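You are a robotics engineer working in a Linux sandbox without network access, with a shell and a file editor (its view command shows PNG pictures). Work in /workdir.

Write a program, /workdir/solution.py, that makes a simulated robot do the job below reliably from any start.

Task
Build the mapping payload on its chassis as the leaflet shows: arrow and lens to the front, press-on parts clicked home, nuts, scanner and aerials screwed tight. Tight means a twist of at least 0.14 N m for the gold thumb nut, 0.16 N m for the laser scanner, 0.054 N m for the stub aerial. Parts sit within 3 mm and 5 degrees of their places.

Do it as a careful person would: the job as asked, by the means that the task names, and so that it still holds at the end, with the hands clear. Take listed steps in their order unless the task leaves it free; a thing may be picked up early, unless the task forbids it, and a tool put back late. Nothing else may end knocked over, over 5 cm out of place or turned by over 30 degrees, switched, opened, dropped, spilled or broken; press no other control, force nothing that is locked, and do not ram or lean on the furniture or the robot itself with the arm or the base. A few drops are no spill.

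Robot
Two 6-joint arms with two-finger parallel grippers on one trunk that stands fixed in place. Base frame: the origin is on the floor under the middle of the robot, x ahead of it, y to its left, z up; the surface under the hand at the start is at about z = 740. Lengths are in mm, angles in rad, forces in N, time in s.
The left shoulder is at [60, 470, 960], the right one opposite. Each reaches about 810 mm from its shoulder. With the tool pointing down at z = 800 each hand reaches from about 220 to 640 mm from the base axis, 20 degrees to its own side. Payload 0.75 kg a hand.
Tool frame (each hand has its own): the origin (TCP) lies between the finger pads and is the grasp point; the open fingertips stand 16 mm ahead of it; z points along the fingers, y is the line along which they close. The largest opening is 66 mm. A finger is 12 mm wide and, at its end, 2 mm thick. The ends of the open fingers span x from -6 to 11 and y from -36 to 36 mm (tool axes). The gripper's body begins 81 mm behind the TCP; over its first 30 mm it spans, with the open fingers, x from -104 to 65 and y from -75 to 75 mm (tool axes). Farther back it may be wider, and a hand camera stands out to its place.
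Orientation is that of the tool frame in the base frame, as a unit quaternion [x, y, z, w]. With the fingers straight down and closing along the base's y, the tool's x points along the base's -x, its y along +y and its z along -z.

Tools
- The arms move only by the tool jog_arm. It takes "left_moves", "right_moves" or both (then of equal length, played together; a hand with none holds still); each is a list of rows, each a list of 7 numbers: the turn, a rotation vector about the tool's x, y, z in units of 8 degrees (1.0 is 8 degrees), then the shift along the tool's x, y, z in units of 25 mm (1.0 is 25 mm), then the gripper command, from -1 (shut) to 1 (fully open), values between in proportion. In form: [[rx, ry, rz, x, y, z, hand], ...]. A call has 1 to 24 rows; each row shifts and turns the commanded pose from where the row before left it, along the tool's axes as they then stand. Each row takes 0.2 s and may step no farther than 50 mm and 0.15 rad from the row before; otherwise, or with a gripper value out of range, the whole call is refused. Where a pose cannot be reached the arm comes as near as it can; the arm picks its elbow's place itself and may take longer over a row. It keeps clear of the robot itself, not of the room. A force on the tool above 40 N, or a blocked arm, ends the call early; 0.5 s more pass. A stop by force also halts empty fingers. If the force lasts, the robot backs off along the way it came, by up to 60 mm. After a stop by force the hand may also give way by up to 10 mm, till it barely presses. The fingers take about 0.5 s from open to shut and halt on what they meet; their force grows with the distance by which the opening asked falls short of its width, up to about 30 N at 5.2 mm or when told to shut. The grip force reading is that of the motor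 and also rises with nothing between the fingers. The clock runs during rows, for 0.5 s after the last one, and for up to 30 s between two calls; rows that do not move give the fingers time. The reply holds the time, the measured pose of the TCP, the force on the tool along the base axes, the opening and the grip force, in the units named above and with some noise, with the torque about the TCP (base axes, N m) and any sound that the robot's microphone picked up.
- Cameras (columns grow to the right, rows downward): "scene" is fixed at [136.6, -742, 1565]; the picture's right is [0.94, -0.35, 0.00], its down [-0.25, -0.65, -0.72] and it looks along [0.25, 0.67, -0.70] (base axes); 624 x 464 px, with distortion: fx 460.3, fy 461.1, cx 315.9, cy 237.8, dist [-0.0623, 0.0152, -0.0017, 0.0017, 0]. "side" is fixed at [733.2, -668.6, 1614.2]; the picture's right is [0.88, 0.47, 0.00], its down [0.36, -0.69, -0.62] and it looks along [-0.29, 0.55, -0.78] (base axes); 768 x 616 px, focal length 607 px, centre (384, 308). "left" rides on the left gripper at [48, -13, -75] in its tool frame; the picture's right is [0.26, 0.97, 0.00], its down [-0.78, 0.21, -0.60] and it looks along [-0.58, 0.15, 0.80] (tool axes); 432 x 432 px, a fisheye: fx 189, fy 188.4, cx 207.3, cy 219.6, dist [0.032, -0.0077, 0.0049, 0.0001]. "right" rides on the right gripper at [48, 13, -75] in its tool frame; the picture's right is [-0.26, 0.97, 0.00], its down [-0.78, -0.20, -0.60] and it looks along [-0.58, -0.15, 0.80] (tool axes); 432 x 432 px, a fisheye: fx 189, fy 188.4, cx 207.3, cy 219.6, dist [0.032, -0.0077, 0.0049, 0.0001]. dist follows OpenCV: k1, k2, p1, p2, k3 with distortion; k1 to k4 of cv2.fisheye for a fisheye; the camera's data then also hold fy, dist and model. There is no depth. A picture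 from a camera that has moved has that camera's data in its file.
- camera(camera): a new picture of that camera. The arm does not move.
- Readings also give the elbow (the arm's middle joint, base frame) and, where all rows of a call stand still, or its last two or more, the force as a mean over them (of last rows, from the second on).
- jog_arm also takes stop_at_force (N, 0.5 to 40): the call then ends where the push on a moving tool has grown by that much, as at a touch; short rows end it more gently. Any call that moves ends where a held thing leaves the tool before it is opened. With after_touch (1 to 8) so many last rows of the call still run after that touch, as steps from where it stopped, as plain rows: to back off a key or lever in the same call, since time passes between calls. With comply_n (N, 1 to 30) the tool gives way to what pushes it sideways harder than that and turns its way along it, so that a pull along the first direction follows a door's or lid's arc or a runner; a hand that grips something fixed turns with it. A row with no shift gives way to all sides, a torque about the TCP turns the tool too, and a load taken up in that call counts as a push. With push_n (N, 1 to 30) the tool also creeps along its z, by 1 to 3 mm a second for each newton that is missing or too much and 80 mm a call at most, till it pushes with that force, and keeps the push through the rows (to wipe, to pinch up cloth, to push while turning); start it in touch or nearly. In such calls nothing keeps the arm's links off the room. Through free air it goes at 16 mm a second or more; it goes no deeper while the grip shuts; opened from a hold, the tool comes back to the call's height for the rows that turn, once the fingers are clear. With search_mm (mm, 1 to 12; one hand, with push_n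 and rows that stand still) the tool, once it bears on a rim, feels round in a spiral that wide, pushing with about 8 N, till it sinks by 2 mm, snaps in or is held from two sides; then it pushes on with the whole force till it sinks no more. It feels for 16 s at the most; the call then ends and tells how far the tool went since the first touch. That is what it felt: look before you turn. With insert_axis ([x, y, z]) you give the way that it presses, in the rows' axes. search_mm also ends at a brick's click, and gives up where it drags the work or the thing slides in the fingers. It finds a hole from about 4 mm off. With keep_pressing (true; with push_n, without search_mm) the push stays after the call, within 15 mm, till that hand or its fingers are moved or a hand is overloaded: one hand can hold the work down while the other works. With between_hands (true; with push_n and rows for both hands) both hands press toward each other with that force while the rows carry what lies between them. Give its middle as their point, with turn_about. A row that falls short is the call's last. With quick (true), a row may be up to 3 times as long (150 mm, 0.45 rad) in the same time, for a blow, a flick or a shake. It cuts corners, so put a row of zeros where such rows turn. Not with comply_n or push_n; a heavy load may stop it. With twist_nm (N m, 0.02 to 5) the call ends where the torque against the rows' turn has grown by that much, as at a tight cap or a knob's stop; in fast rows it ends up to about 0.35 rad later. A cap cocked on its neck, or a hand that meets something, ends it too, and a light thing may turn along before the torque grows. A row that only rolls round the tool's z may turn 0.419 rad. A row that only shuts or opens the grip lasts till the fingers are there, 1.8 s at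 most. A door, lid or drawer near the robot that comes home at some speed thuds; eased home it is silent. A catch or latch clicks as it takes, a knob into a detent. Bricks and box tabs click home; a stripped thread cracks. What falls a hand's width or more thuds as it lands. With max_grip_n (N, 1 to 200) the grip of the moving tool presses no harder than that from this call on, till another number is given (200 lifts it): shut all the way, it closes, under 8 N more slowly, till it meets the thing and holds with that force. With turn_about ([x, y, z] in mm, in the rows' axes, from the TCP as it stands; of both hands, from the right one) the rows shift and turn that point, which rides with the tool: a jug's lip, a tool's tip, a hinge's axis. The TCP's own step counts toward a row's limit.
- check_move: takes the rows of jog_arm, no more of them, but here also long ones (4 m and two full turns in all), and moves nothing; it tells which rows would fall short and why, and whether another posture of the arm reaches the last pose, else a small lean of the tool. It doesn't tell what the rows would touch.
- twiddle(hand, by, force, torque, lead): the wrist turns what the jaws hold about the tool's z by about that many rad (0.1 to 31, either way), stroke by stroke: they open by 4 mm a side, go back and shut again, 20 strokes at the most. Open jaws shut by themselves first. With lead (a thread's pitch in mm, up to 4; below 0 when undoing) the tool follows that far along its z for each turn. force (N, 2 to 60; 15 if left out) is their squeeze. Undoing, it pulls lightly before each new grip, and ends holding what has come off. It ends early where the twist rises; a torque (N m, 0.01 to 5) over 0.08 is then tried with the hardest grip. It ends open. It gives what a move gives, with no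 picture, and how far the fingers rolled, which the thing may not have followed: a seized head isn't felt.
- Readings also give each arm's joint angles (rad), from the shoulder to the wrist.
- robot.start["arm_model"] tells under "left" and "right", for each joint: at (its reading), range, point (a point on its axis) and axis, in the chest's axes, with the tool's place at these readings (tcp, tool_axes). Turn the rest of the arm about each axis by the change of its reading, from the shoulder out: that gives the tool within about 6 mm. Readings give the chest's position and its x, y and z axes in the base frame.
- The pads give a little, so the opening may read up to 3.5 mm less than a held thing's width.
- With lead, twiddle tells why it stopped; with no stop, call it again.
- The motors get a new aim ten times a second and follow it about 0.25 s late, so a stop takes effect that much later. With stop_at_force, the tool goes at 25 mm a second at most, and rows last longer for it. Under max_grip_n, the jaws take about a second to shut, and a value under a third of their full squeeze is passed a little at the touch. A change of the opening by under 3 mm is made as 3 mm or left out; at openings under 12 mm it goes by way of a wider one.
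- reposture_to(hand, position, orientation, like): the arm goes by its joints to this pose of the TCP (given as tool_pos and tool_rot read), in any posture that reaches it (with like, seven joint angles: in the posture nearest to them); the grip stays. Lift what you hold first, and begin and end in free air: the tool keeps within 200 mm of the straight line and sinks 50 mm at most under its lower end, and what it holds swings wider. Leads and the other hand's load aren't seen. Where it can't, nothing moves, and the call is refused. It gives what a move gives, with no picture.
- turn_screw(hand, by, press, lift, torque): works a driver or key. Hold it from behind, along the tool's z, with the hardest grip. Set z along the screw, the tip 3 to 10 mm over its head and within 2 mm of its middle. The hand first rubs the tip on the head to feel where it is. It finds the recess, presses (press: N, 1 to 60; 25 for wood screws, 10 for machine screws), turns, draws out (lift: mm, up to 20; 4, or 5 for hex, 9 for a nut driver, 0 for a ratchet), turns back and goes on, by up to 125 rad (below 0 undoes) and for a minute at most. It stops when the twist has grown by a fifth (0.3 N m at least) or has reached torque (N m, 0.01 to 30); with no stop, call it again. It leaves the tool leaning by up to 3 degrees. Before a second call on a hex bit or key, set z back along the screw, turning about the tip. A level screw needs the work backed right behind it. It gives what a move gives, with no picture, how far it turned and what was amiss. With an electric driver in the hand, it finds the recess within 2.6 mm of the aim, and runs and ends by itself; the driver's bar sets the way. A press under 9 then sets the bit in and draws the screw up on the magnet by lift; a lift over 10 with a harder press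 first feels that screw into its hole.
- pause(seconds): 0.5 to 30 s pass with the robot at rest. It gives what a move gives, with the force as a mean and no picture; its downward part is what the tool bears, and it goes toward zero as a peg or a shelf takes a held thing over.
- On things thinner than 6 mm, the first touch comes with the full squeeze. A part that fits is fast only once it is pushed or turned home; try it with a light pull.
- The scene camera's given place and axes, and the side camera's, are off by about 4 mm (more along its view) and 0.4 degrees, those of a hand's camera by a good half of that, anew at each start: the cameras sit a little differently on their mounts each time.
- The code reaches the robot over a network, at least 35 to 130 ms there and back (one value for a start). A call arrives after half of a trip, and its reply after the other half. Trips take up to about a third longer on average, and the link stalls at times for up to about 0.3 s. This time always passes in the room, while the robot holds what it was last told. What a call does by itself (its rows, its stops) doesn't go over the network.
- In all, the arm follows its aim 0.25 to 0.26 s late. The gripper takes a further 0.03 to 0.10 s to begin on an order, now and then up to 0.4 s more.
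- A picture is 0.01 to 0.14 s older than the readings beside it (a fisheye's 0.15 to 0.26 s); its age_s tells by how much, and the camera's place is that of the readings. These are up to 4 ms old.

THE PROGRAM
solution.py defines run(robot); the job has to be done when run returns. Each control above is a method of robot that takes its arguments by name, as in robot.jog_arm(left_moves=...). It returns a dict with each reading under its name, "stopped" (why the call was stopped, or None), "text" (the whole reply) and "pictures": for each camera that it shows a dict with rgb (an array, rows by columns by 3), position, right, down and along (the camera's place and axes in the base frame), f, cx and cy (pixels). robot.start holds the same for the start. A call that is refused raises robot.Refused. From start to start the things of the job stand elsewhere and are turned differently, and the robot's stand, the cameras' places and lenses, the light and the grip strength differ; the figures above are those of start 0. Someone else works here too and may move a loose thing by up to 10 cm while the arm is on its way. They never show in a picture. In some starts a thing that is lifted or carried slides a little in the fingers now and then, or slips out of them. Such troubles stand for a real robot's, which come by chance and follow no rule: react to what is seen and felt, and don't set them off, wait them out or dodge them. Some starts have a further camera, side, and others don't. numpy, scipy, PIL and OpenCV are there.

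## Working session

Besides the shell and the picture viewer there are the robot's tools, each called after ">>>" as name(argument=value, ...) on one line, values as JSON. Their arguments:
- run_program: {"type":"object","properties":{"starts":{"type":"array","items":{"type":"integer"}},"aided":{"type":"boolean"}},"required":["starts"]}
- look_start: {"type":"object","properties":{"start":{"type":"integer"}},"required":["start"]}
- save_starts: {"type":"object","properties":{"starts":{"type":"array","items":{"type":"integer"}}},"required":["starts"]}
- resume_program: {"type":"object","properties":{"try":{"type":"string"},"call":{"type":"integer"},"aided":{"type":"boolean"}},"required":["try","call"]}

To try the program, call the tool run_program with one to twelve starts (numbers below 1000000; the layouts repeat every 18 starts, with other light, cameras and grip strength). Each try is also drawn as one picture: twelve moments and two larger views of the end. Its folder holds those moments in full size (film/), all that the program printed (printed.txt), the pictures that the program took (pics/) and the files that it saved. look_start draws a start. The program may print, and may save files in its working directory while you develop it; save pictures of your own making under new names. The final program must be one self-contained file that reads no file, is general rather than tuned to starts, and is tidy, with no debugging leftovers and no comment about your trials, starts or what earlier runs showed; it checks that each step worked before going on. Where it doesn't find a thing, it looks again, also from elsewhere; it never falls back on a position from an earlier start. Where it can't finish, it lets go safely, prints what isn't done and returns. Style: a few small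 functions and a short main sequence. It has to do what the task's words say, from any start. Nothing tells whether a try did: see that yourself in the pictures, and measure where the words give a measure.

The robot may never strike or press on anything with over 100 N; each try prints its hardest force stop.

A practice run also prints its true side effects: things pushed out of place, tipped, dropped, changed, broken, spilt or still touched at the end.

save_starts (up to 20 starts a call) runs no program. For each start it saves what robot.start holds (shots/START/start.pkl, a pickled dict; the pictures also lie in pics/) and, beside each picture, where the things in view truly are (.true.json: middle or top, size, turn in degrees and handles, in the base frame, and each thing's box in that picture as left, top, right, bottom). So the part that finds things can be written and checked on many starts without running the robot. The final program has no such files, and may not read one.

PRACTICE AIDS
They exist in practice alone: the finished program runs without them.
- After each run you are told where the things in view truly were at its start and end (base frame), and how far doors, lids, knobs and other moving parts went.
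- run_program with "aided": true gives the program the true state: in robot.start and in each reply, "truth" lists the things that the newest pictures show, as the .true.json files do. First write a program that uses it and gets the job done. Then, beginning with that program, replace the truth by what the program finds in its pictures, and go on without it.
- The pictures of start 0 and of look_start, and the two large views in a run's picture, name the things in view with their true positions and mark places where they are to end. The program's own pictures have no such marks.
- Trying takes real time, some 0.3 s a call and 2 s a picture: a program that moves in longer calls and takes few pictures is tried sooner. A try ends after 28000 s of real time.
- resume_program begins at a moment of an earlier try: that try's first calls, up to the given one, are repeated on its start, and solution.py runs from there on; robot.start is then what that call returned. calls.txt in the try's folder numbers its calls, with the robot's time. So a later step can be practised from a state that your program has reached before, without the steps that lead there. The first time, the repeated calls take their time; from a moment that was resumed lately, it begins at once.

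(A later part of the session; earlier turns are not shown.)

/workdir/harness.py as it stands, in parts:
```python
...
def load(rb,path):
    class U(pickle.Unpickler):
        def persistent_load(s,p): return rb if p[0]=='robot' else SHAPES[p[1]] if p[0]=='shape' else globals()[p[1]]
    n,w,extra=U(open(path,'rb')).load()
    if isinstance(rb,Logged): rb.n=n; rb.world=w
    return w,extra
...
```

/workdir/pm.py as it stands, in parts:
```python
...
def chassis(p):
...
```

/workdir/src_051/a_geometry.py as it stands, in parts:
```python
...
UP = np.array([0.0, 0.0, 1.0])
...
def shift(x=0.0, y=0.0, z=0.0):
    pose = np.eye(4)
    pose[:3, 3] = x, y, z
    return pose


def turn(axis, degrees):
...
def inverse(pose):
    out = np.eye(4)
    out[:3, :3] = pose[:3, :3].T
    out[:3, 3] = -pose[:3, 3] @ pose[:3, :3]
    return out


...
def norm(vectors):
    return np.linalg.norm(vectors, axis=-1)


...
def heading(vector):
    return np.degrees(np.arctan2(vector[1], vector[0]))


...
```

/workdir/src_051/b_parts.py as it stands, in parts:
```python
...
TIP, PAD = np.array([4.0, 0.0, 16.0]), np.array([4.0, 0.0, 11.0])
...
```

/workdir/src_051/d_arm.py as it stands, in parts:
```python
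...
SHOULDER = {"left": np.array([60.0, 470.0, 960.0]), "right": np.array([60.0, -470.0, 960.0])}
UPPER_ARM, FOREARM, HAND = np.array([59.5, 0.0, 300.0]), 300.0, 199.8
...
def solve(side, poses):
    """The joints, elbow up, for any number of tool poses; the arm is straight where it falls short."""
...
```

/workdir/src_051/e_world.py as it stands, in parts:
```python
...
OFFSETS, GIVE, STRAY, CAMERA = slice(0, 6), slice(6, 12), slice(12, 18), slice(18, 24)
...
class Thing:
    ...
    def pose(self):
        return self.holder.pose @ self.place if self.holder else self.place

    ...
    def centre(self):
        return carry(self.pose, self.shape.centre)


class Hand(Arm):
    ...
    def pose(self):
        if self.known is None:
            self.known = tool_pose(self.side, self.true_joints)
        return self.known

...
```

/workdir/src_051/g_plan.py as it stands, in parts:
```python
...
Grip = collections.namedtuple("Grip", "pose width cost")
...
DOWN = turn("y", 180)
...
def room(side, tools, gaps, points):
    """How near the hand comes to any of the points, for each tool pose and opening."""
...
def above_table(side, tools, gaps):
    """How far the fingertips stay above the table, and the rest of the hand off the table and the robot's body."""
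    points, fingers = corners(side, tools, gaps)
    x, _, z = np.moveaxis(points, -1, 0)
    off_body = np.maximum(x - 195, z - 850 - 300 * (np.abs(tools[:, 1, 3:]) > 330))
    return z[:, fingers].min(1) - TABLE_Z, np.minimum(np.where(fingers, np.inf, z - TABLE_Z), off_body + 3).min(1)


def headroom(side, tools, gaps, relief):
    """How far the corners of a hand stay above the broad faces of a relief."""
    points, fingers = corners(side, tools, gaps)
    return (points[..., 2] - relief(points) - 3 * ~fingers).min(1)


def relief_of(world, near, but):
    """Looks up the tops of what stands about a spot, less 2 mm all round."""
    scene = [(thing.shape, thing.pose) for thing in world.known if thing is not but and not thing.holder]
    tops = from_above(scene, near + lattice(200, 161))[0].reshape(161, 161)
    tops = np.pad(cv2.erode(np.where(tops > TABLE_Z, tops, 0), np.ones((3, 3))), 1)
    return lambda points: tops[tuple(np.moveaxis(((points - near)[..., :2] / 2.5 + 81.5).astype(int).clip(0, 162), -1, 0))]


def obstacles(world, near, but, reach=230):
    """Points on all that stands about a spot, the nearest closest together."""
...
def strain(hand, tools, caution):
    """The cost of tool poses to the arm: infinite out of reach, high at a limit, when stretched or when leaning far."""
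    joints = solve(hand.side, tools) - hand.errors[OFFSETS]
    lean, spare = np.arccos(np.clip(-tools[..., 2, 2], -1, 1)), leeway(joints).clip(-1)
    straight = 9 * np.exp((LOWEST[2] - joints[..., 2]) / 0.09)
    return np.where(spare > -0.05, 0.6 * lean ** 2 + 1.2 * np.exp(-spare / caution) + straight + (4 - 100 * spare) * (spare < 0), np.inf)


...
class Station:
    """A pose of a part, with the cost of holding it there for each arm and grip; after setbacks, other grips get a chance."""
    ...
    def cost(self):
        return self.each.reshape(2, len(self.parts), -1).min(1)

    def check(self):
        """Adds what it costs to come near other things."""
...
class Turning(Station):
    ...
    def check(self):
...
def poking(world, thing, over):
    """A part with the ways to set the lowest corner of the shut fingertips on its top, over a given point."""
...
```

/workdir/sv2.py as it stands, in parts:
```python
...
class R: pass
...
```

View /workdir/runs/045_start212/film.png

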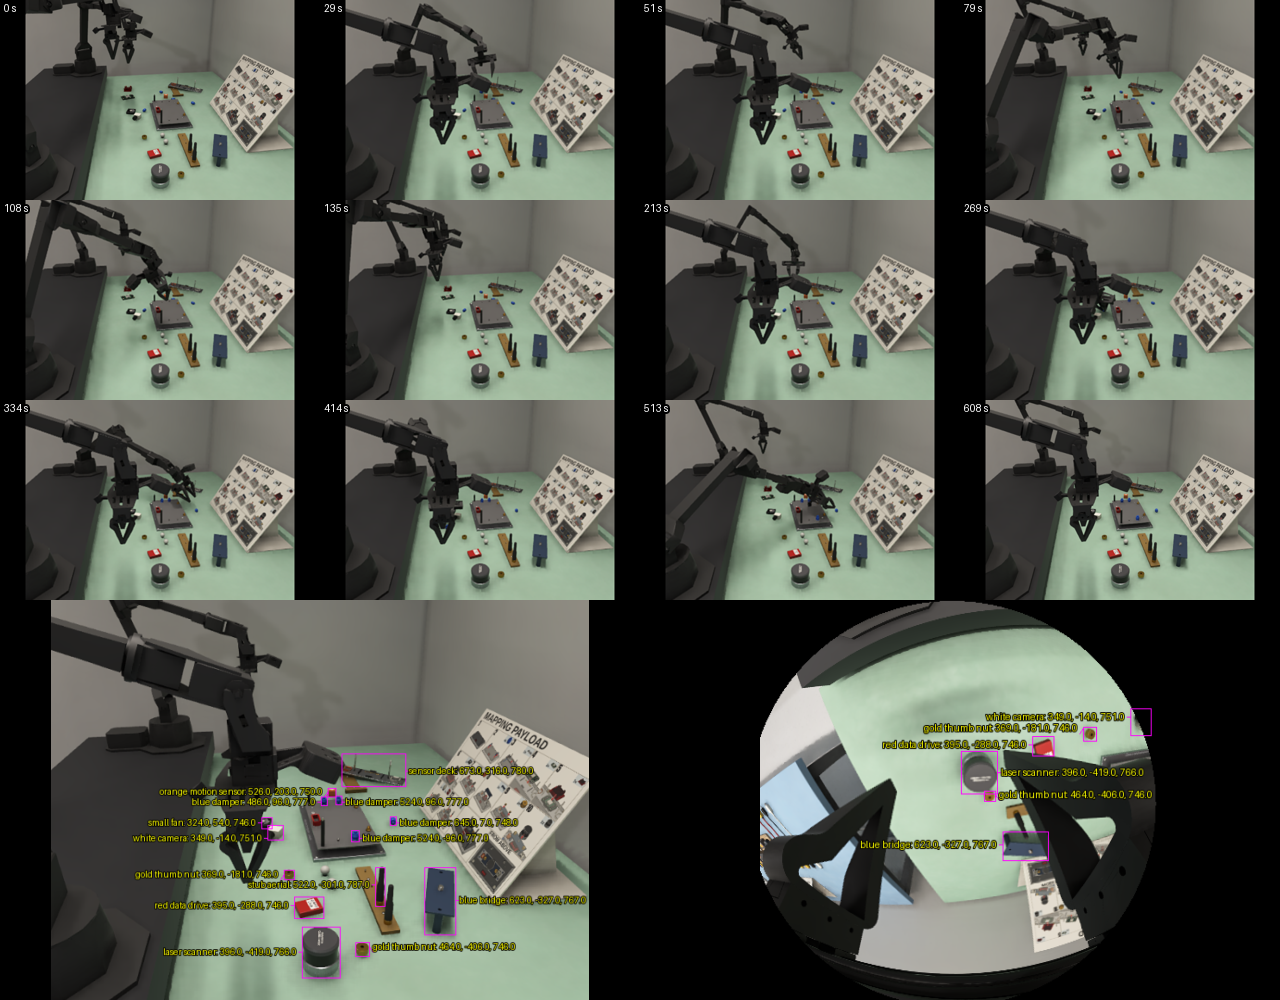

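```bash
cd /workdir && cat src/d_arm.py | sed -n 1,110p; sed -n '/The hand, in its tool frame/,$p' src/b_parts.py; grep -n "def load" -A22 harness.py sv2.py | head -60
```

```text
# ----------------------------------------------------------------------------
# The arms: six joints each, counted the same way on both sides
# ----------------------------------------------------------------------------

SHOULDER = {"left": np.array([60.0, 470.0, 960.0]), "right": np.array([60.0, -470.0, 960.0])}
UPPER_ARM, FOREARM, HAND = np.array([59.5, 0.0, 300.0]), 300.0, 199.8
LINKS = [(0, 0, 0), (0, 0, 0), UPPER_ARM, (0, 0, FOREARM), (0, 0, 0), (0, 0, 0)]
AXES = "zyyzyz"
MASSES = [(1, 0.79, (20, 0, 206)), (2, 0.73, (0, 0, 187)), (5, 0.87, (-9, 0, 105))]
LOWEST = np.array([-2.0, -1.2, 0.42, -2.4, 0.2, -2.9])
HIGHEST = np.array([2.0, 1.17, 2.9, 2.4, 2.0, 2.9])
STIFFNESS = np.array([145.0, 160.0, 340.0, 55.0, 100.0, 10.0])


def frames(side, joints):
    """The frames of the six joints, then that of the tool."""
    out = [shift(*SHOULDER[side])]
    for link, axis, angle in zip(LINKS, AXES, np.degrees(joints)):
        out.append(out[-1] @ shift(*link) @ turn(axis, angle))
    return out[1:] + [out[-1] @ shift(z=HAND)]


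def tool_pose(side, joints):
    return frames(side, joints)[-1]


def jacobian(side, joints, point):
    """The shift of a point on the tool, and its turn, for each joint's turn."""
    chain = frames(side, joints)
    axes = np.array([frame[:3, "xyz".index(axis)] for frame, axis in zip(chain, AXES)])
    return np.c_[np.cross(axes, point - np.array(chain)[:6, :3, 3]), axes].T


def weight_torques(side, joints):
    chain = frames(side, joints)
    return sum(-9.81e-3 * mass * jacobian(side, joints, carry(chain[link], centre))[2] * (np.arange(6) <= link)
               for link, mass, centre in MASSES)


def solve(side, poses):
    """The joints, elbow up, for any number of tool poses; the arm is straight where it falls short."""
    x, y, z = np.moveaxis(poses[..., :3, 3] - HAND * poses[..., :3, 2] - SHOULDER[side], -1, 0)
    upper, crook = norm(UPPER_ARM), np.arctan2(UPPER_ARM[0], UPPER_ARM[2])
    bend = np.arccos(np.clip((x * x + y * y + z * z - upper ** 2 - FOREARM ** 2) / (2 * upper * FOREARM), -1, 1))
    waist = np.arctan2(y, x)
    rise = np.arctan2(np.hypot(x, y), z) - np.arctan2(FOREARM * np.sin(bend), upper + FOREARM * np.cos(bend))
    forearm = Rotation.from_euler("ZY", np.stack([waist, rise + bend], -1).reshape(-1, 2)).as_matrix()
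    wrist = forearm.reshape(*x.shape, 3, 3).swapaxes(-1, -2) @ poses[..., :3, :3]
    return np.stack([waist, rise - crook, bend + crook, np.arctan2(wrist[..., 1, 2], wrist[..., 0, 2]),
                     np.arccos(np.clip(wrist[..., 2, 2], -1, 1)), np.arctan2(wrist[..., 2, 1], -wrist[..., 2, 0])], -1)


def leeway(joints):
    """How far the joints are from the nearest limit."""
    return np.minimum(joints - LOWEST, HIGHEST - joints).min(-1)


def eased(count):
    """Fractions of a way, step by step, that gather speed at first and lose it at the end."""
    speeds = np.minimum(np.sin(np.pi * (np.arange(count) + 0.5) / count) * max(1, count / 10), 1)
    return np.cumsum(speeds) / speeds.sum()


class Setback(Exception):
    """A step did not go as meant; the part has to be found and tried anew."""


class Arm:
    """An arm as its motors read it. Its soft joints trail their aim; the lag is learnt and aimed off."""

    def __init__(self, robot, side):
        self.robot, self.side, self.clicks, self.opening = robot, side, 0, 66.0
        self.signs = np.array([1, 1, 1, 1, 1, 1] if side == "right" else [-1, 1, 1, -1, 1, -1])
        self.read(robot.start)
        self.forget_lag()
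        self.aim = self.joints.copy()
        self.anchor()

    def forget_lag(self):
        self.lag = np.c_[[0, 2, 0, 0, 0, 0], [2.8, 9, 6.5, 5, 4, 6]] / 1000
        self.lag_doubt = np.tile(np.diag([0.003, 0.002]) ** 2, (6, 1, 1))

    def read(self, reply):
        steps = np.delete(reply[f"{self.side}_joint angles"], 2) * self.signs
        tool = tool_pose(self.side, steps)
        slope = jacobian(self.side, steps, tool[:3, 3])[:3]
        miss = np.array(reply[f"{self.side}_tool_pos"]) - tool[:3, 3]
        self.joints = steps + slope.T @ np.linalg.solve(slope @ slope.T + 150 ** 2 * np.eye(3), miss)
        self.gap, self.stopped = reply[f"{self.side}_finger_gap"], reply.get("stopped")
        self.force = np.array(reply.get(f"{self.side}_mean force", reply[f"{self.side}_force"]))
        self.torque = np.array(reply[f"{self.side}_ft_torque"])
        self.listen(reply)

    def listen(self, reply):
        """Counts the parts that snap home, less those that pop out."""
        heard = str(reply.get("heard"))
        self.clicks += heard.count("snap") - heard.count("pop")

    def aim_at(self, aim):
        """Tells the joints outright where to go; the rows only change their aim by steps, whose errors add up."""
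        pose = tool_pose(self.side, aim)
        try:
            self.read(self.robot.reposture_to(
                hand=self.side, position=pose[:3, 3].tolist(), orientation=Rotation.from_matrix(pose[:3, :3]).as_quat().tolist(),
                like=np.insert(aim * self.signs, 2, 0).tolist()))
            self.aim = aim
        except self.robot.Refused:
            self.send([aim])

    def anchor(self):
# The hand, in its tool frame.
TIP, PAD = np.array([4.0, 0.0, 16.0]), np.array([4.0, 0.0, 11.0])
MOUNT = {side: shift(47.65, 12.6 * sign, -74.65) for side, sign in (("left", -1), ("right", 1))}
MOUNT["left"][:3, :3] = Rotation.from_matrix([[0.2562, -0.7755, -0.577], [0.9666, 0.2055, 0.153], [0, -0.597, 0.8023]]).as_matrix()
MOUNT["right"][:3, :3] = MOUNT["left"][:3, :3] * [[-1, 1, 1], [1, -1, -1], [-1, 1, 1]]


def finger_piece(outline, y):
    """A piece of a finger from its outline in x and z; the finger tapers toward its tip."""
    return Solid([(x, np.sign(y) * (abs(y) + np.interp(z, (-55, -38.2, 16), face)), z) for x, z in outline
                  for face in ((6.7, 5, -0.34), (24.4, 22.4, 0.8))], BLACK)


@functools.lru_cache(None)
def fingers_shape(gap):
    """The fingers as a camera sees them."""
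    knuckle = [(21.9 + 6.9 * np.cos(a), -50.3 + 6.9 * np.sin(a)) for a in np.radians(np.arange(-90, 46, 22.5))]
    outlines = [
        [(-0.4, 16), (9.2, 16), (2.2, 1.2), (-11, -38.2), (-20.6, -38.2)],
        [(-11, -38.2), (-20.6, -38.2), (-26.9, -55.2), (-16.7, -55.2)],
        [(-0.4, 16), (9.2, 16), (20.2, -38.2), (10, -38.2), (2.2, 1.2)],
        [(20.2, -38.2), (10, -38.2), (14.2, -46.2)] + knuckle,
        oblong((-17.3, 22.1), (-79.6, -55.2))]
    return Shape([finger_piece(outline, y) for outline in outlines for y in (gap / 2 + 1e-3, -gap / 2 - 1e-3)],
                 box((-25, 17.4), 150, (-98, -76.2), BLACK))


@functools.lru_cache(None)
def hand_shape(side, gap):
    """All the room that a hand takes up."""
    outlines = [[(-1, 16), (9.5, 16), (20.5, -38.2), (-21, -38.2)], [(20.5, -38.2), (-21, -38.2), (30, -50), (-28, -55), (25, -76), (-20, -76)]]
    camera = [(20, -84), (20, -98), (38, -76), (56, -68), (68, -82), (52, -97)]
    bracket = [(-104, -95), (-112, -124), (-70, -142), (-24, -132), (-24, -83)]
    return Shape([finger_piece(outline, y) for outline in outlines for y in (gap / 2 + 1e-3, -gap / 2 - 1e-3)],
                 box((-24, 24), 152, (-100, -74), BLACK), rod(80, (-225, -128), BLACK, count=8),
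                 Solid([(x, MOUNT[side][1, 3] + y, z) for x, z in camera for y in (-12, 12)], BLACK),
                 Solid([(x, y, z) for x, z in bracket for y in (-23, 23)], BLACK))


harness.py:57:def load(rb,path):
harness.py-58-    class U(pickle.Unpickler):
harness.py-59-        def persistent_load(s,p): return rb if p[0]=='robot' else SHAPES[p[1]] if p[0]=='shape' else globals()[p[1]]
harness.py-60-    n,w,extra=U(open(path,'rb')).load()
harness.py-61-    if isinstance(rb,Logged): rb.n=n; rb.world=w
harness.py-62-    return w,extra
harness.py-63-def run(robot):
harness.py-64-    rb=Logged(robot)
harness.py-65-    try: experiment(rb)
harness.py-66-    except Exception: print(traceback.format_exc()[-700:])
```

```bash
cd /workdir && cat runs/047_start212/printed.txt | cut -c1-220 | tail -30; ls runs/047_start212; sed -n 1,70p src/b_parts.py
```

```text
calls.txt
ck_stock.pkl
film
film.png
log.pkl
notes.txt
pics
printed.txt
solution.py
# ----------------------------------------------------------------------------
# The things of the job. A part's frame lies in the middle of its underside and
# is square to the chassis once the part is built in; the front is -x.
# ----------------------------------------------------------------------------

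TABLE, ANYTHING = (150, 185, 160, 0.2), (120, 120, 120, 1.0)
GREY, STEEL, BLACK, HOLE = (112, 115, 110, 0.35), (150, 152, 150, 0.6), (42, 45, 42, 0.4), (25, 25, 22, 0.5)
WHITE, GOLD, YELLOW, BEIGE = (215, 222, 210, 0.2), (150, 132, 62, 0.6), (190, 165, 80, 0.3), (200, 200, 165, 0.25)
RED, WINE, ORANGE, WOOD = (170, 62, 58, 0.4), (100, 22, 20, 0.4), (200, 132, 90, 0.35), (132, 114, 69, 0.25)
PEARL, PRINT = (188, 192, 182, 0.25), (205, 208, 196, 0.7)
BLUE, NAVY, LAMINATE, SLATE = (52, 88, 165, 0.25), (55, 68, 80, 0.3), (48, 72, 55, 0.4), (80, 84, 81, 0.35)

PLATE_Z = 26.0
DAMPER_PINS = [(x, y) for y in (96, -96) for x in (19, -19)]
POSTS = [(-56, 112, 36), (-56, -112, 64)]
AERIAL_STUDS = [(58, 62), (58, -62)]
DECK_STUDS = (56, -56)


def pocket(x, y, size, lengths, z, wall, paint):
    """Four walls round an opening of the given size."""
    sides = [box((size[0] / 2, size[0] / 2 + wall), lengths[1], z, paint).at(turn("z", a)) for a in (0, 180)]
    ends = [box(lengths[0], (size[1] / 2, size[1] / 2 + wall), z, paint).at(turn("z", a)) for a in (0, 180)]
    return [solid.at(shift(x, y)) for solid in sides + ends]


def chassis_shape():
    fittings = (
        [rod(4.4, (0, 5.8), STEEL, x, y, 10) for x, y in DAMPER_PINS]
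        + [rod(d, z, GOLD, x, y, 12) for x, y in AERIAL_STUDS for d, z in ((11.7, (0, 3.7)), (6, (3.7, 11)))]
        + [rod(7.5, (0, height), BLACK, x, y, 12) for x, y, height in POSTS]
        + [rod(3, (height, height + 6), STEEL, x, y, 8) for x, y, height in POSTS]
        + pocket(-54, 0, (12.8, 34.8), (12.8, 34.8), (0, 11.7), 3.1, RED)
        + [box((-68, 69), 243.4, (-3.5, 0), GREY)])
    return Shape([solid.at(shift(z=PLATE_Z)) for solid in fittings], box((-80, 79), 269.4, (0, 8), STEEL))


def deck_shape():
    return Shape(
        box(58, 212, (0, 3), STEEL), [rod(4.6, (3, 61.6), STEEL, 0, y, 10) for y in DECK_STUDS],
        pocket(0, 0, (46, 71.2), (31.8, 21), (3, 7.6), 2.8, BLACK), mark(oblong((14, 19), 50), 3, YELLOW),
        pocket(0, 79, (23, 20.8), (17.9, 16.5), (3, 7.5), 2.5, ORANGE),
        pocket(0, -78, (25, 23), (19.8, 17.9), (3, 7.5), 2.5, WHITE),
        [mark(ring(3.9, 12, x, y), 3, ANYTHING) for x, y in DAMPER_PINS])


def board_shape():
    return Shape(
        box(45, 70, (0, 6.4), LAMINATE), box(23.8, 23.8, (6.4, 9.3), WHITE),
        [box(28, (y - 5, y + 5), (6.4, 9.3), BLACK) for y in (26, -26)], [rod(3.1, (9.3, 16), STEEL, 0, y, 8) for y in (26, -26)],
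        [mark(oblong((x - 2, x + 2), (y - 3, y + 3)), 7.7, BEIGE) for x in (18, -18) for y in (-30, -10, 10, 30)])


def sink_shape():
    tabs = [box((20.4, 22.8), (y - 3, y + 3), (2.4, 17.3), WINE).at(turn("z", a)) for y in (15, -15) for a in (0, 90, 180, 270)]
    return Shape(box(45.6, 62, (0, 2.4), WINE), box(39.3, 39.5, (2.4, 13.3), WINE), tabs,
                 [mark(ring(2.2, 10, 0, y), 2.4, ANYTHING) for y in (26, -26)])


def camera_shape():
    forward = shift(-12, 0, 18) @ turn("y", -90)
    return Shape(box(23.6, 21, (0, 29.6), WHITE), [rod(d, z, BLACK).at(forward) for d, z in ((17, (0, 9)), (18.3, (9, 16.1)))])


def sensor_shape():
    arrow = [mark([(-8.4, 0), (0.2, 6), (0.2, -6)], 19.5, WHITE), mark(oblong((0.2, 7.4), 4.4), 19.5, WHITE)]
    return Shape(box(21.5, 19.6, (0, 19.5), ORANGE), arrow)


def bridge_shape():
```

```bash
cd /workdir && cat > r7.py <<'E'
from sv2 import *
def lean(T): return np.degrees(np.arccos(-T[2,2]))
w,ex=load(R(),'runs/047_start212/ck_stock.pkl')
ds=[t for t in w.things if t.kind=='damper']
for d in ds: print(d.pose[:3,3], d.pose[:3,2], d in w.built)
x=min(ds,key=lambda t:norm(t.centre[:2]-[645,7])); print('x',x.centre,x.pose[:3,2])
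c=x.centre
for inset in (6,4,2):
  for rolls in ([0],[-15,15],[-25,25],[-35,35]):
    G=[];info=[]
    for az in range(0,360,10):
        for ln in np.arange(35,60.1,2.5):
            for r in rolls:
                G.append(Grip(inverse(x.pose)@shift(*c)@turn('z',az)@turn('y',ln)@DOWN@turn('z',r)@shift(*(inset*UP-TIP)),19,0)); info.append((az,ln,r))
    s=Station(w,x,x.pose,9,G); free=np.isfinite(s.each).sum(); s.check()
    k=np.argsort(s.each.ravel())[:3]
    print(inset,rolls,free,np.isfinite(s.each).sum(),[(i//len(G),info[i%len(G)],round(float(s.each.ravel()[i]),1)) for i in k if np.isfinite(s.each.ravel()[i])])
p=poking(w,x,x.centre); print('poke',p.cost.min())
E
python3 r7.py 2>&1 | sed 's/np.float64//g; s/np.int64//g'; tail -12 runs/047_start212/notes.txt | cut -c1-250; cat e9.py
```

```text
[642.37  14.42 747.98] [-0.14 -0.99 -0.  ] False
[514.76  87.03 774.26] [0.74 0.67 0.01] False
[515.02 -93.34 774.8 ] [ 0.71 -0.69 -0.1 ] False
[476.6   87.1  773.86] [0.69 0.72 0.04] False
x [640.93   3.94 747.96] [-0.14 -0.99 -0.  ]
6 [0] 0 0 []
6 [-15, 15] 0 0 []
6 [-25, 25] 0 0 []
6 [-35, 35] 0 0 []
4 [0] 0 0 []
4 [-15, 15] 0 0 []
4 [-25, 25] 0 0 []
4 [-35, 35] 0 0 []
2 [0] 0 0 []
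2 [-15, 15] 0 0 []
2 [-25, 25] 0 0 []
2 [-35, 35] 0 0 []
poke inf
500 746s stock camera  [343.62 -16.89 750.98] TRUE [349 -14 751] d[-5 -3  0] yaw -127(7) tilt 90(90) foot 740
500 746s stock aerial  [ 517.88 -356.53  786.75] TRUE [ 522 -301  787] d[ -4 -56   0] yaw -90(1) tilt 0(0) foot 748
500 746s stock aerial  [ 518.6  -304.57  785.43] TRUE [ 522 -301  787] d[-3 -4 -2] yaw -90(-1) tilt 0(1) foot 748
500 746s stock damper  [640.93   3.94 747.96] TRUE [645   7 748] d[-4 -3  0] yaw -15(97) tilt 90(90) foot 739
500 746s stock damper  [522.61  94.11 774.37] TRUE [524  96 777] d[-1 -2 -3] yaw 121(-122) tilt 0(89) foot 766
500 746s stock damper  [ 522.57 -100.68  773.79] TRUE [524 -96 777] d[-1 -5 -3] yaw 158(51) tilt 0(95) foot 766
500 746s stock damper  [483.89  94.76 774.27] TRUE [486  96 777] d[-2 -1 -3] yaw 77(-93) tilt 0(88) foot 766
500 746s stock nut  [ 364.82 -184.26  746.16] TRUE [ 369 -181  746] d[-4 -3  0] yaw -78(-11) tilt 0(0) foot 740
500 746s stock nut  [ 459.81 -410.    746.1 ] TRUE [ 464 -406  746] d[-4 -4  0] yaw -92(3) tilt 0(0) foot 740
500 746s stock marker  [ 436.47 -186.99  750.34] 
500 746s stock marker  [ 442.57 -231.55  750.32] 
500 746s CHECKPOINT stock call 500
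def experiment(rb):
    if rb.start['clock']>0:
        w,ex=load(rb,CK); first=ex['step']; exec(PRE)
    else:
        w=World(rb); rb.world=w; get_bearings(w); first=0
        for x in w.things: note(w,'stock',x.kind,'LOST' if x.lost else '',x.centre,truly(w,x))
        make_room(w)
    done=[]
    for i in (STEPS or range(first,len(JOB))):
        save(w,'step%d'%i,step=i)
        if not build(w,JOB[i]): print('FAILED at',i,JOB[i].kind); break
    save(w,'end',step=i+1); recover(w)
    for h in w.hands: park(w,h)
    print('setbacks',[(x.kind,x.setbacks) for x in w.things if x.setbacks],'clicks',w.clicks,'cpu %.0f'%time.process_time())
CK=None; STEPS=None; PRE=''
```

```bash
cd /workdir && sed -i 's/np.arange(35,60.1,2.5)/-np.arange(35,60.1,2.5)/' r7.py && cat >> r7.py <<'E'
for h in w.hands: print(h.side,h.errors[OFFSETS])
E
python3 r7.py 2>&1 | sed 's/np.float64//g; s/np.int64//g' | tail -16
```

```text
x [640.93   3.94 747.96] [-0.14 -0.99 -0.  ]
6 [0] 0 0 []
6 [-15, 15] 0 0 []
6 [-25, 25] 0 0 []
6 [-35, 35] 0 0 []
4 [0] 0 0 []
4 [-15, 15] 0 0 []
4 [-25, 25] 0 0 []
4 [-35, 35] 0 0 []
2 [0] 0 0 []
2 [-15, 15] 0 0 []
2 [-25, 25] 0 0 []
2 [-35, 35] 0 0 []
poke inf
left [ 0.   -0.01  0.   -0.02  0.01  0.  ]
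right [ 0.02 -0.01  0.   -0.06  0.02 -0.01]
```

```bash
cd /workdir && cat > r8.py <<'E'
from sv2 import *
w,ex=load(R(),'runs/047_start212/ck_stock.pkl')
x=min([t for t in w.things if t.kind=='damper'],key=lambda t:norm(t.centre[:2]-[645,7])); c=x.centre
h=w.hands[0]; hd=heading(c-SHOULDER['left']); print(hd, w.chassis.pose[:3,3])
pts,rel=obstacles(w,c,x),relief_of(w,c,x)
for daz in (0,-10,-20):
 for ln in (40,42.5,45,47.5,50,55):
  for r in (0,25,-25):
    T=shift(*c)@turn('z',hd+daz)@turn('y',-ln)@DOWN@turn('z',r)@shift(*(4*UP-TIP)); g=np.array([26.])
    j=solve('left',T); tips,body=above_table('left',T[None],g)
    print(daz,ln,r,'wrist %.0f'%norm(T[:3,3]-HAND*T[:3,2]-SHOULDER['left']),'j',np.round(j,2),'tips %.1f body %.1f'%(tips[0],body[0]),'room %.1f head %.1f'%(room('left',T[None],g,pts)[0],headroom('left',T[None],g,rel)[0]),'strain %.1f'%strain(h,T[None],0.15)[0])
E
python3 r8.py
```

```text
-38.738695612775665 [501.15  -2.77 740.03]
0 40 0 wrist 614 j [-0.68  1.45  0.2   0.    0.8  -0.  ] tips 1.4 body 35.8 room -3.3 head 6.8 strain inf
0 40 25 wrist 613 j [-0.68  1.45  0.2   0.    0.8   0.43] tips -2.1 body 32.3 room 1.4 head 3.2 strain inf
0 40 -25 wrist 613 j [-0.67  1.45  0.2  -0.    0.8  -0.43] tips -2.1 body 39.1 room 6.4 head 10.0 strain inf
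0 42.5 0 wrist 607 j [-0.68  1.46  0.2   0.    0.74 -0.  ] tips 1.3 body 31.8 room -7.6 head 2.7 strain inf
0 42.5 25 wrist 607 j [-0.68  1.46  0.2   0.    0.74  0.43] tips -2.3 body 28.1 room -1.2 head -1.0 strain inf
0 42.5 -25 wrist 607 j [-0.67  1.46  0.2  -0.    0.74 -0.43] tips -2.3 body 35.3 room 6.4 head 6.2 strain inf
0 45 0 wrist 601 j [-0.68  1.35  0.45  0.    0.56  0.  ] tips 1.2 body 27.8 room -10.9 head -1.3 strain inf
0 45 25 wrist 601 j [-0.68  1.34  0.46  0.    0.55  0.43] tips -2.5 body 23.9 room -1.6 head -5.2 strain inf
0 45 -25 wrist 601 j [-0.67  1.34  0.46 -0.    0.55 -0.43] tips -2.5 body 31.4 room 6.4 head 2.3 strain inf
0 47.5 0 wrist 595 j [-0.68  1.3   0.57  0.    0.44 -0.  ] tips 1.2 body 23.7 room -12.4 head -5.4 strain inf
0 47.5 25 wrist 595 j [-0.68  1.3   0.58  0.    0.44  0.43] tips -2.7 body 19.6 room -5.6 head -9.5 strain inf
0 47.5 -25 wrist 595 j [-0.67  1.3   0.58 -0.    0.44 -0.43] tips -2.7 body 27.4 room 7.1 head -1.6 strain inf
0 50 0 wrist 590 j [-0.68  1.27  0.66  0.    0.34  0.  ] tips 1.2 body 19.4 room -13.4 head -9.7 strain inf
0 50 25 wrist 589 j [-0.68  1.27  0.66  0.01  0.34  0.43] tips -2.9 body 15.3 room -9.5 head -13.8 strain inf
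0 50 -25 wrist 589 j [-0.67  1.27  0.66 -0.01  0.34 -0.43] tips -2.9 body 23.5 room 4.6 head -5.6 strain inf
0 55 0 wrist 580 j [-0.68  1.24  0.78  0.    0.16 -0.  ] tips 1.2 body 9.5 room -13.1 head -19.6 strain inf
0 55 25 wrist 580 j [-0.68  1.24  0.78  0.01  0.16  0.42] tips -3.2 body 5.8 room -9.7 head -23.2 strain inf
0 55 -25 wrist 580 j [-0.67  1.24  0.78 -0.01  0.16 -0.42] tips -3.2 body 14.6 room 1.6 head -14.5 strain inf
-10 40 0 wrist 616 j [-0.64  1.45  0.2  -0.19  0.82  0.29] tips 1.4 body 35.8 room -3.7 head 6.7 strain inf
-10 40 25 wrist 615 j [-0.64  1.45  0.2  -0.18  0.81  0.73] tips -2.1 body 32.3 room 4.4 head 12.5 strain inf
-10 40 -25 wrist 616 j [-0.64  1.45  0.2  -0.19  0.82 -0.14] tips -2.1 body 39.1 room 0.9 head 10.0 strain inf
-10 42.5 0 wrist 610 j [-0.64  1.46  0.2  -0.21  0.76  0.31] tips 1.3 body 31.8 room -4.6 head 2.7 strain inf
-10 42.5 25 wrist 609 j [-0.64  1.46  0.2  -0.21  0.76  0.74] tips -2.3 body 28.1 room 1.4 head 8.4 strain inf
-10 42.5 -25 wrist 610 j [-0.63  1.46  0.2  -0.21  0.76 -0.12] tips -2.3 body 35.3 room -3.3 head 6.2 strain inf
-10 45 0 wrist 604 j [-0.63  1.39  0.37 -0.26  0.63  0.37] tips 1.2 body 27.8 room -4.6 head -5.0 strain inf
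-10 45 25 wrist 603 j [-0.64  1.38  0.39 -0.26  0.62  0.81] tips -2.5 body 23.9 room -2.3 head 4.2 strain inf
-10 45 -25 wrist 604 j [-0.63  1.39  0.36 -0.26  0.63 -0.06] tips -2.5 body 31.4 room -7.4 head 2.3 strain inf
-10 47.5 0 wrist 598 j [-0.63  1.33  0.52 -0.34  0.5   0.45] tips 1.2 body 23.7 room -5.6 head -9.1 strain inf
-10 47.5 25 wrist 597 j [-0.63  1.32  0.53 -0.34  0.5   0.88] tips -2.7 body 19.6 room -4.6 head -0.0 strain inf
-10 47.5 -25 wrist 598 j [-0.63  1.33  0.52 -0.34  0.51  0.02] tips -2.7 body 27.4 room -9.5 head -1.6 strain inf
-10 50 0 wrist 593 j [-0.63  1.29  0.61 -0.44  0.41  0.55] tips 1.2 body 19.4 room -8.2 head -13.2 strain inf
-10 50 25 wrist 592 j [-0.63  1.29  0.62 -0.44  0.41  0.98] tips -2.9 body 15.3 room -7.6 head -4.3 strain inf
-10 50 -25 wrist 593 j [-0.63  1.29  0.61 -0.44  0.41  0.12] tips -2.9 body 23.5 room -10.4 head -5.6 strain inf
-10 55 0 wrist 584 j [-0.62  1.26  0.74 -0.76  0.27  0.87] tips 1.2 body 9.5 room -7.4 head -21.5 strain inf
-10 55 25 wrist 583 j [-0.63  1.25  0.75 -0.76  0.27  1.31] tips -3.2 body 5.8 room -9.5 head -12.9 strain inf
-10 55 -25 wrist 584 j [-0.62  1.26  0.74 -0.76  0.27  0.44] tips -3.2 body 14.6 room -12.7 head -14.5 strain inf
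-20 40 0 wrist 623 j [-0.6   1.45  0.2  -0.35  0.87  0.56] tips 1.4 body 35.8 room 4.5 head 9.7 strain inf
-20 40 25 wrist 622 j [-0.61  1.45  0.2  -0.35  0.87  1.  ] tips -2.1 body 32.3 room 5.0 head 12.5 strain inf
-20 40 -25 wrist 624 j [-0.6   1.45  0.2  -0.35  0.87  0.13] tips -2.1 body 39.1 room 5.1 head 13.8 strain inf
-20 42.5 0 wrist 617 j [-0.6   1.46  0.2  -0.39  0.83  0.59] tips 1.3 body 31.8 room 2.5 head 4.9 strain inf
-20 42.5 25 wrist 616 j [-0.6   1.46  0.2  -0.39  0.83  1.03] tips -2.3 body 28.1 room 2.0 head 8.4 strain inf
-20 42.5 -25 wrist 618 j [-0.6   1.46  0.2  -0.39  0.83  0.16] tips -2.3 body 35.3 room 0.9 head 9.2 strain inf
-20 45 0 wrist 612 j [-0.59  1.47  0.2  -0.43  0.78  0.63] tips 1.2 body 27.8 room -1.4 head 0.1 strain inf
-20 45 25 wrist 611 j [-0.6   1.47  0.2  -0.43  0.78  1.06] tips -2.5 body 23.9 room -1.0 head 4.2 strain inf
-20 45 -25 wrist 612 j [-0.59  1.47  0.2  -0.43  0.79  0.2 ] tips -2.5 body 31.4 room -1.4 head 4.5 strain inf
-20 47.5 0 wrist 606 j [-0.59  1.48  0.2  -0.48  0.74  0.67] tips 1.2 body 23.7 room -5.0 head -4.8 strain inf
-20 47.5 25 wrist 606 j [-0.59  1.45  0.26 -0.49  0.71  1.13] tips -2.7 body 19.6 room -4.0 head -0.1 strain inf
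-20 47.5 -25 wrist 607 j [-0.59  1.48  0.2  -0.48  0.74  0.24] tips -2.7 body 27.4 room -5.6 head -0.2 strain inf
-20 50 0 wrist 602 j [-0.58  1.38  0.43 -0.62  0.6   0.83] tips 1.2 body 19.4 room -7.6 head -9.7 strain inf
-20 50 25 wrist 601 j [-0.59  1.37  0.46 -0.63  0.59  1.27] tips -2.9 body 15.3 room -4.0 head -4.3 strain inf
-20 50 -25 wrist 602 j [-0.58  1.39  0.42 -0.61  0.61  0.39] tips -2.9 body 23.5 room -4.4 head -4.9 strain inf
-20 55 0 wrist 593 j [-0.58  1.32  0.6  -0.9   0.47  1.11] tips 1.2 body 9.5 room -9.6 head -19.6 strain inf
-20 55 25 wrist 592 j [-0.58  1.31  0.62 -0.91  0.46  1.56] tips -3.2 body 5.8 room -7.0 head -12.9 strain inf
-20 55 -25 wrist 594 j [-0.57  1.33  0.59 -0.89  0.48  0.67] tips -3.2 body 14.6 room -8.2 head -14.5 strain inf
```

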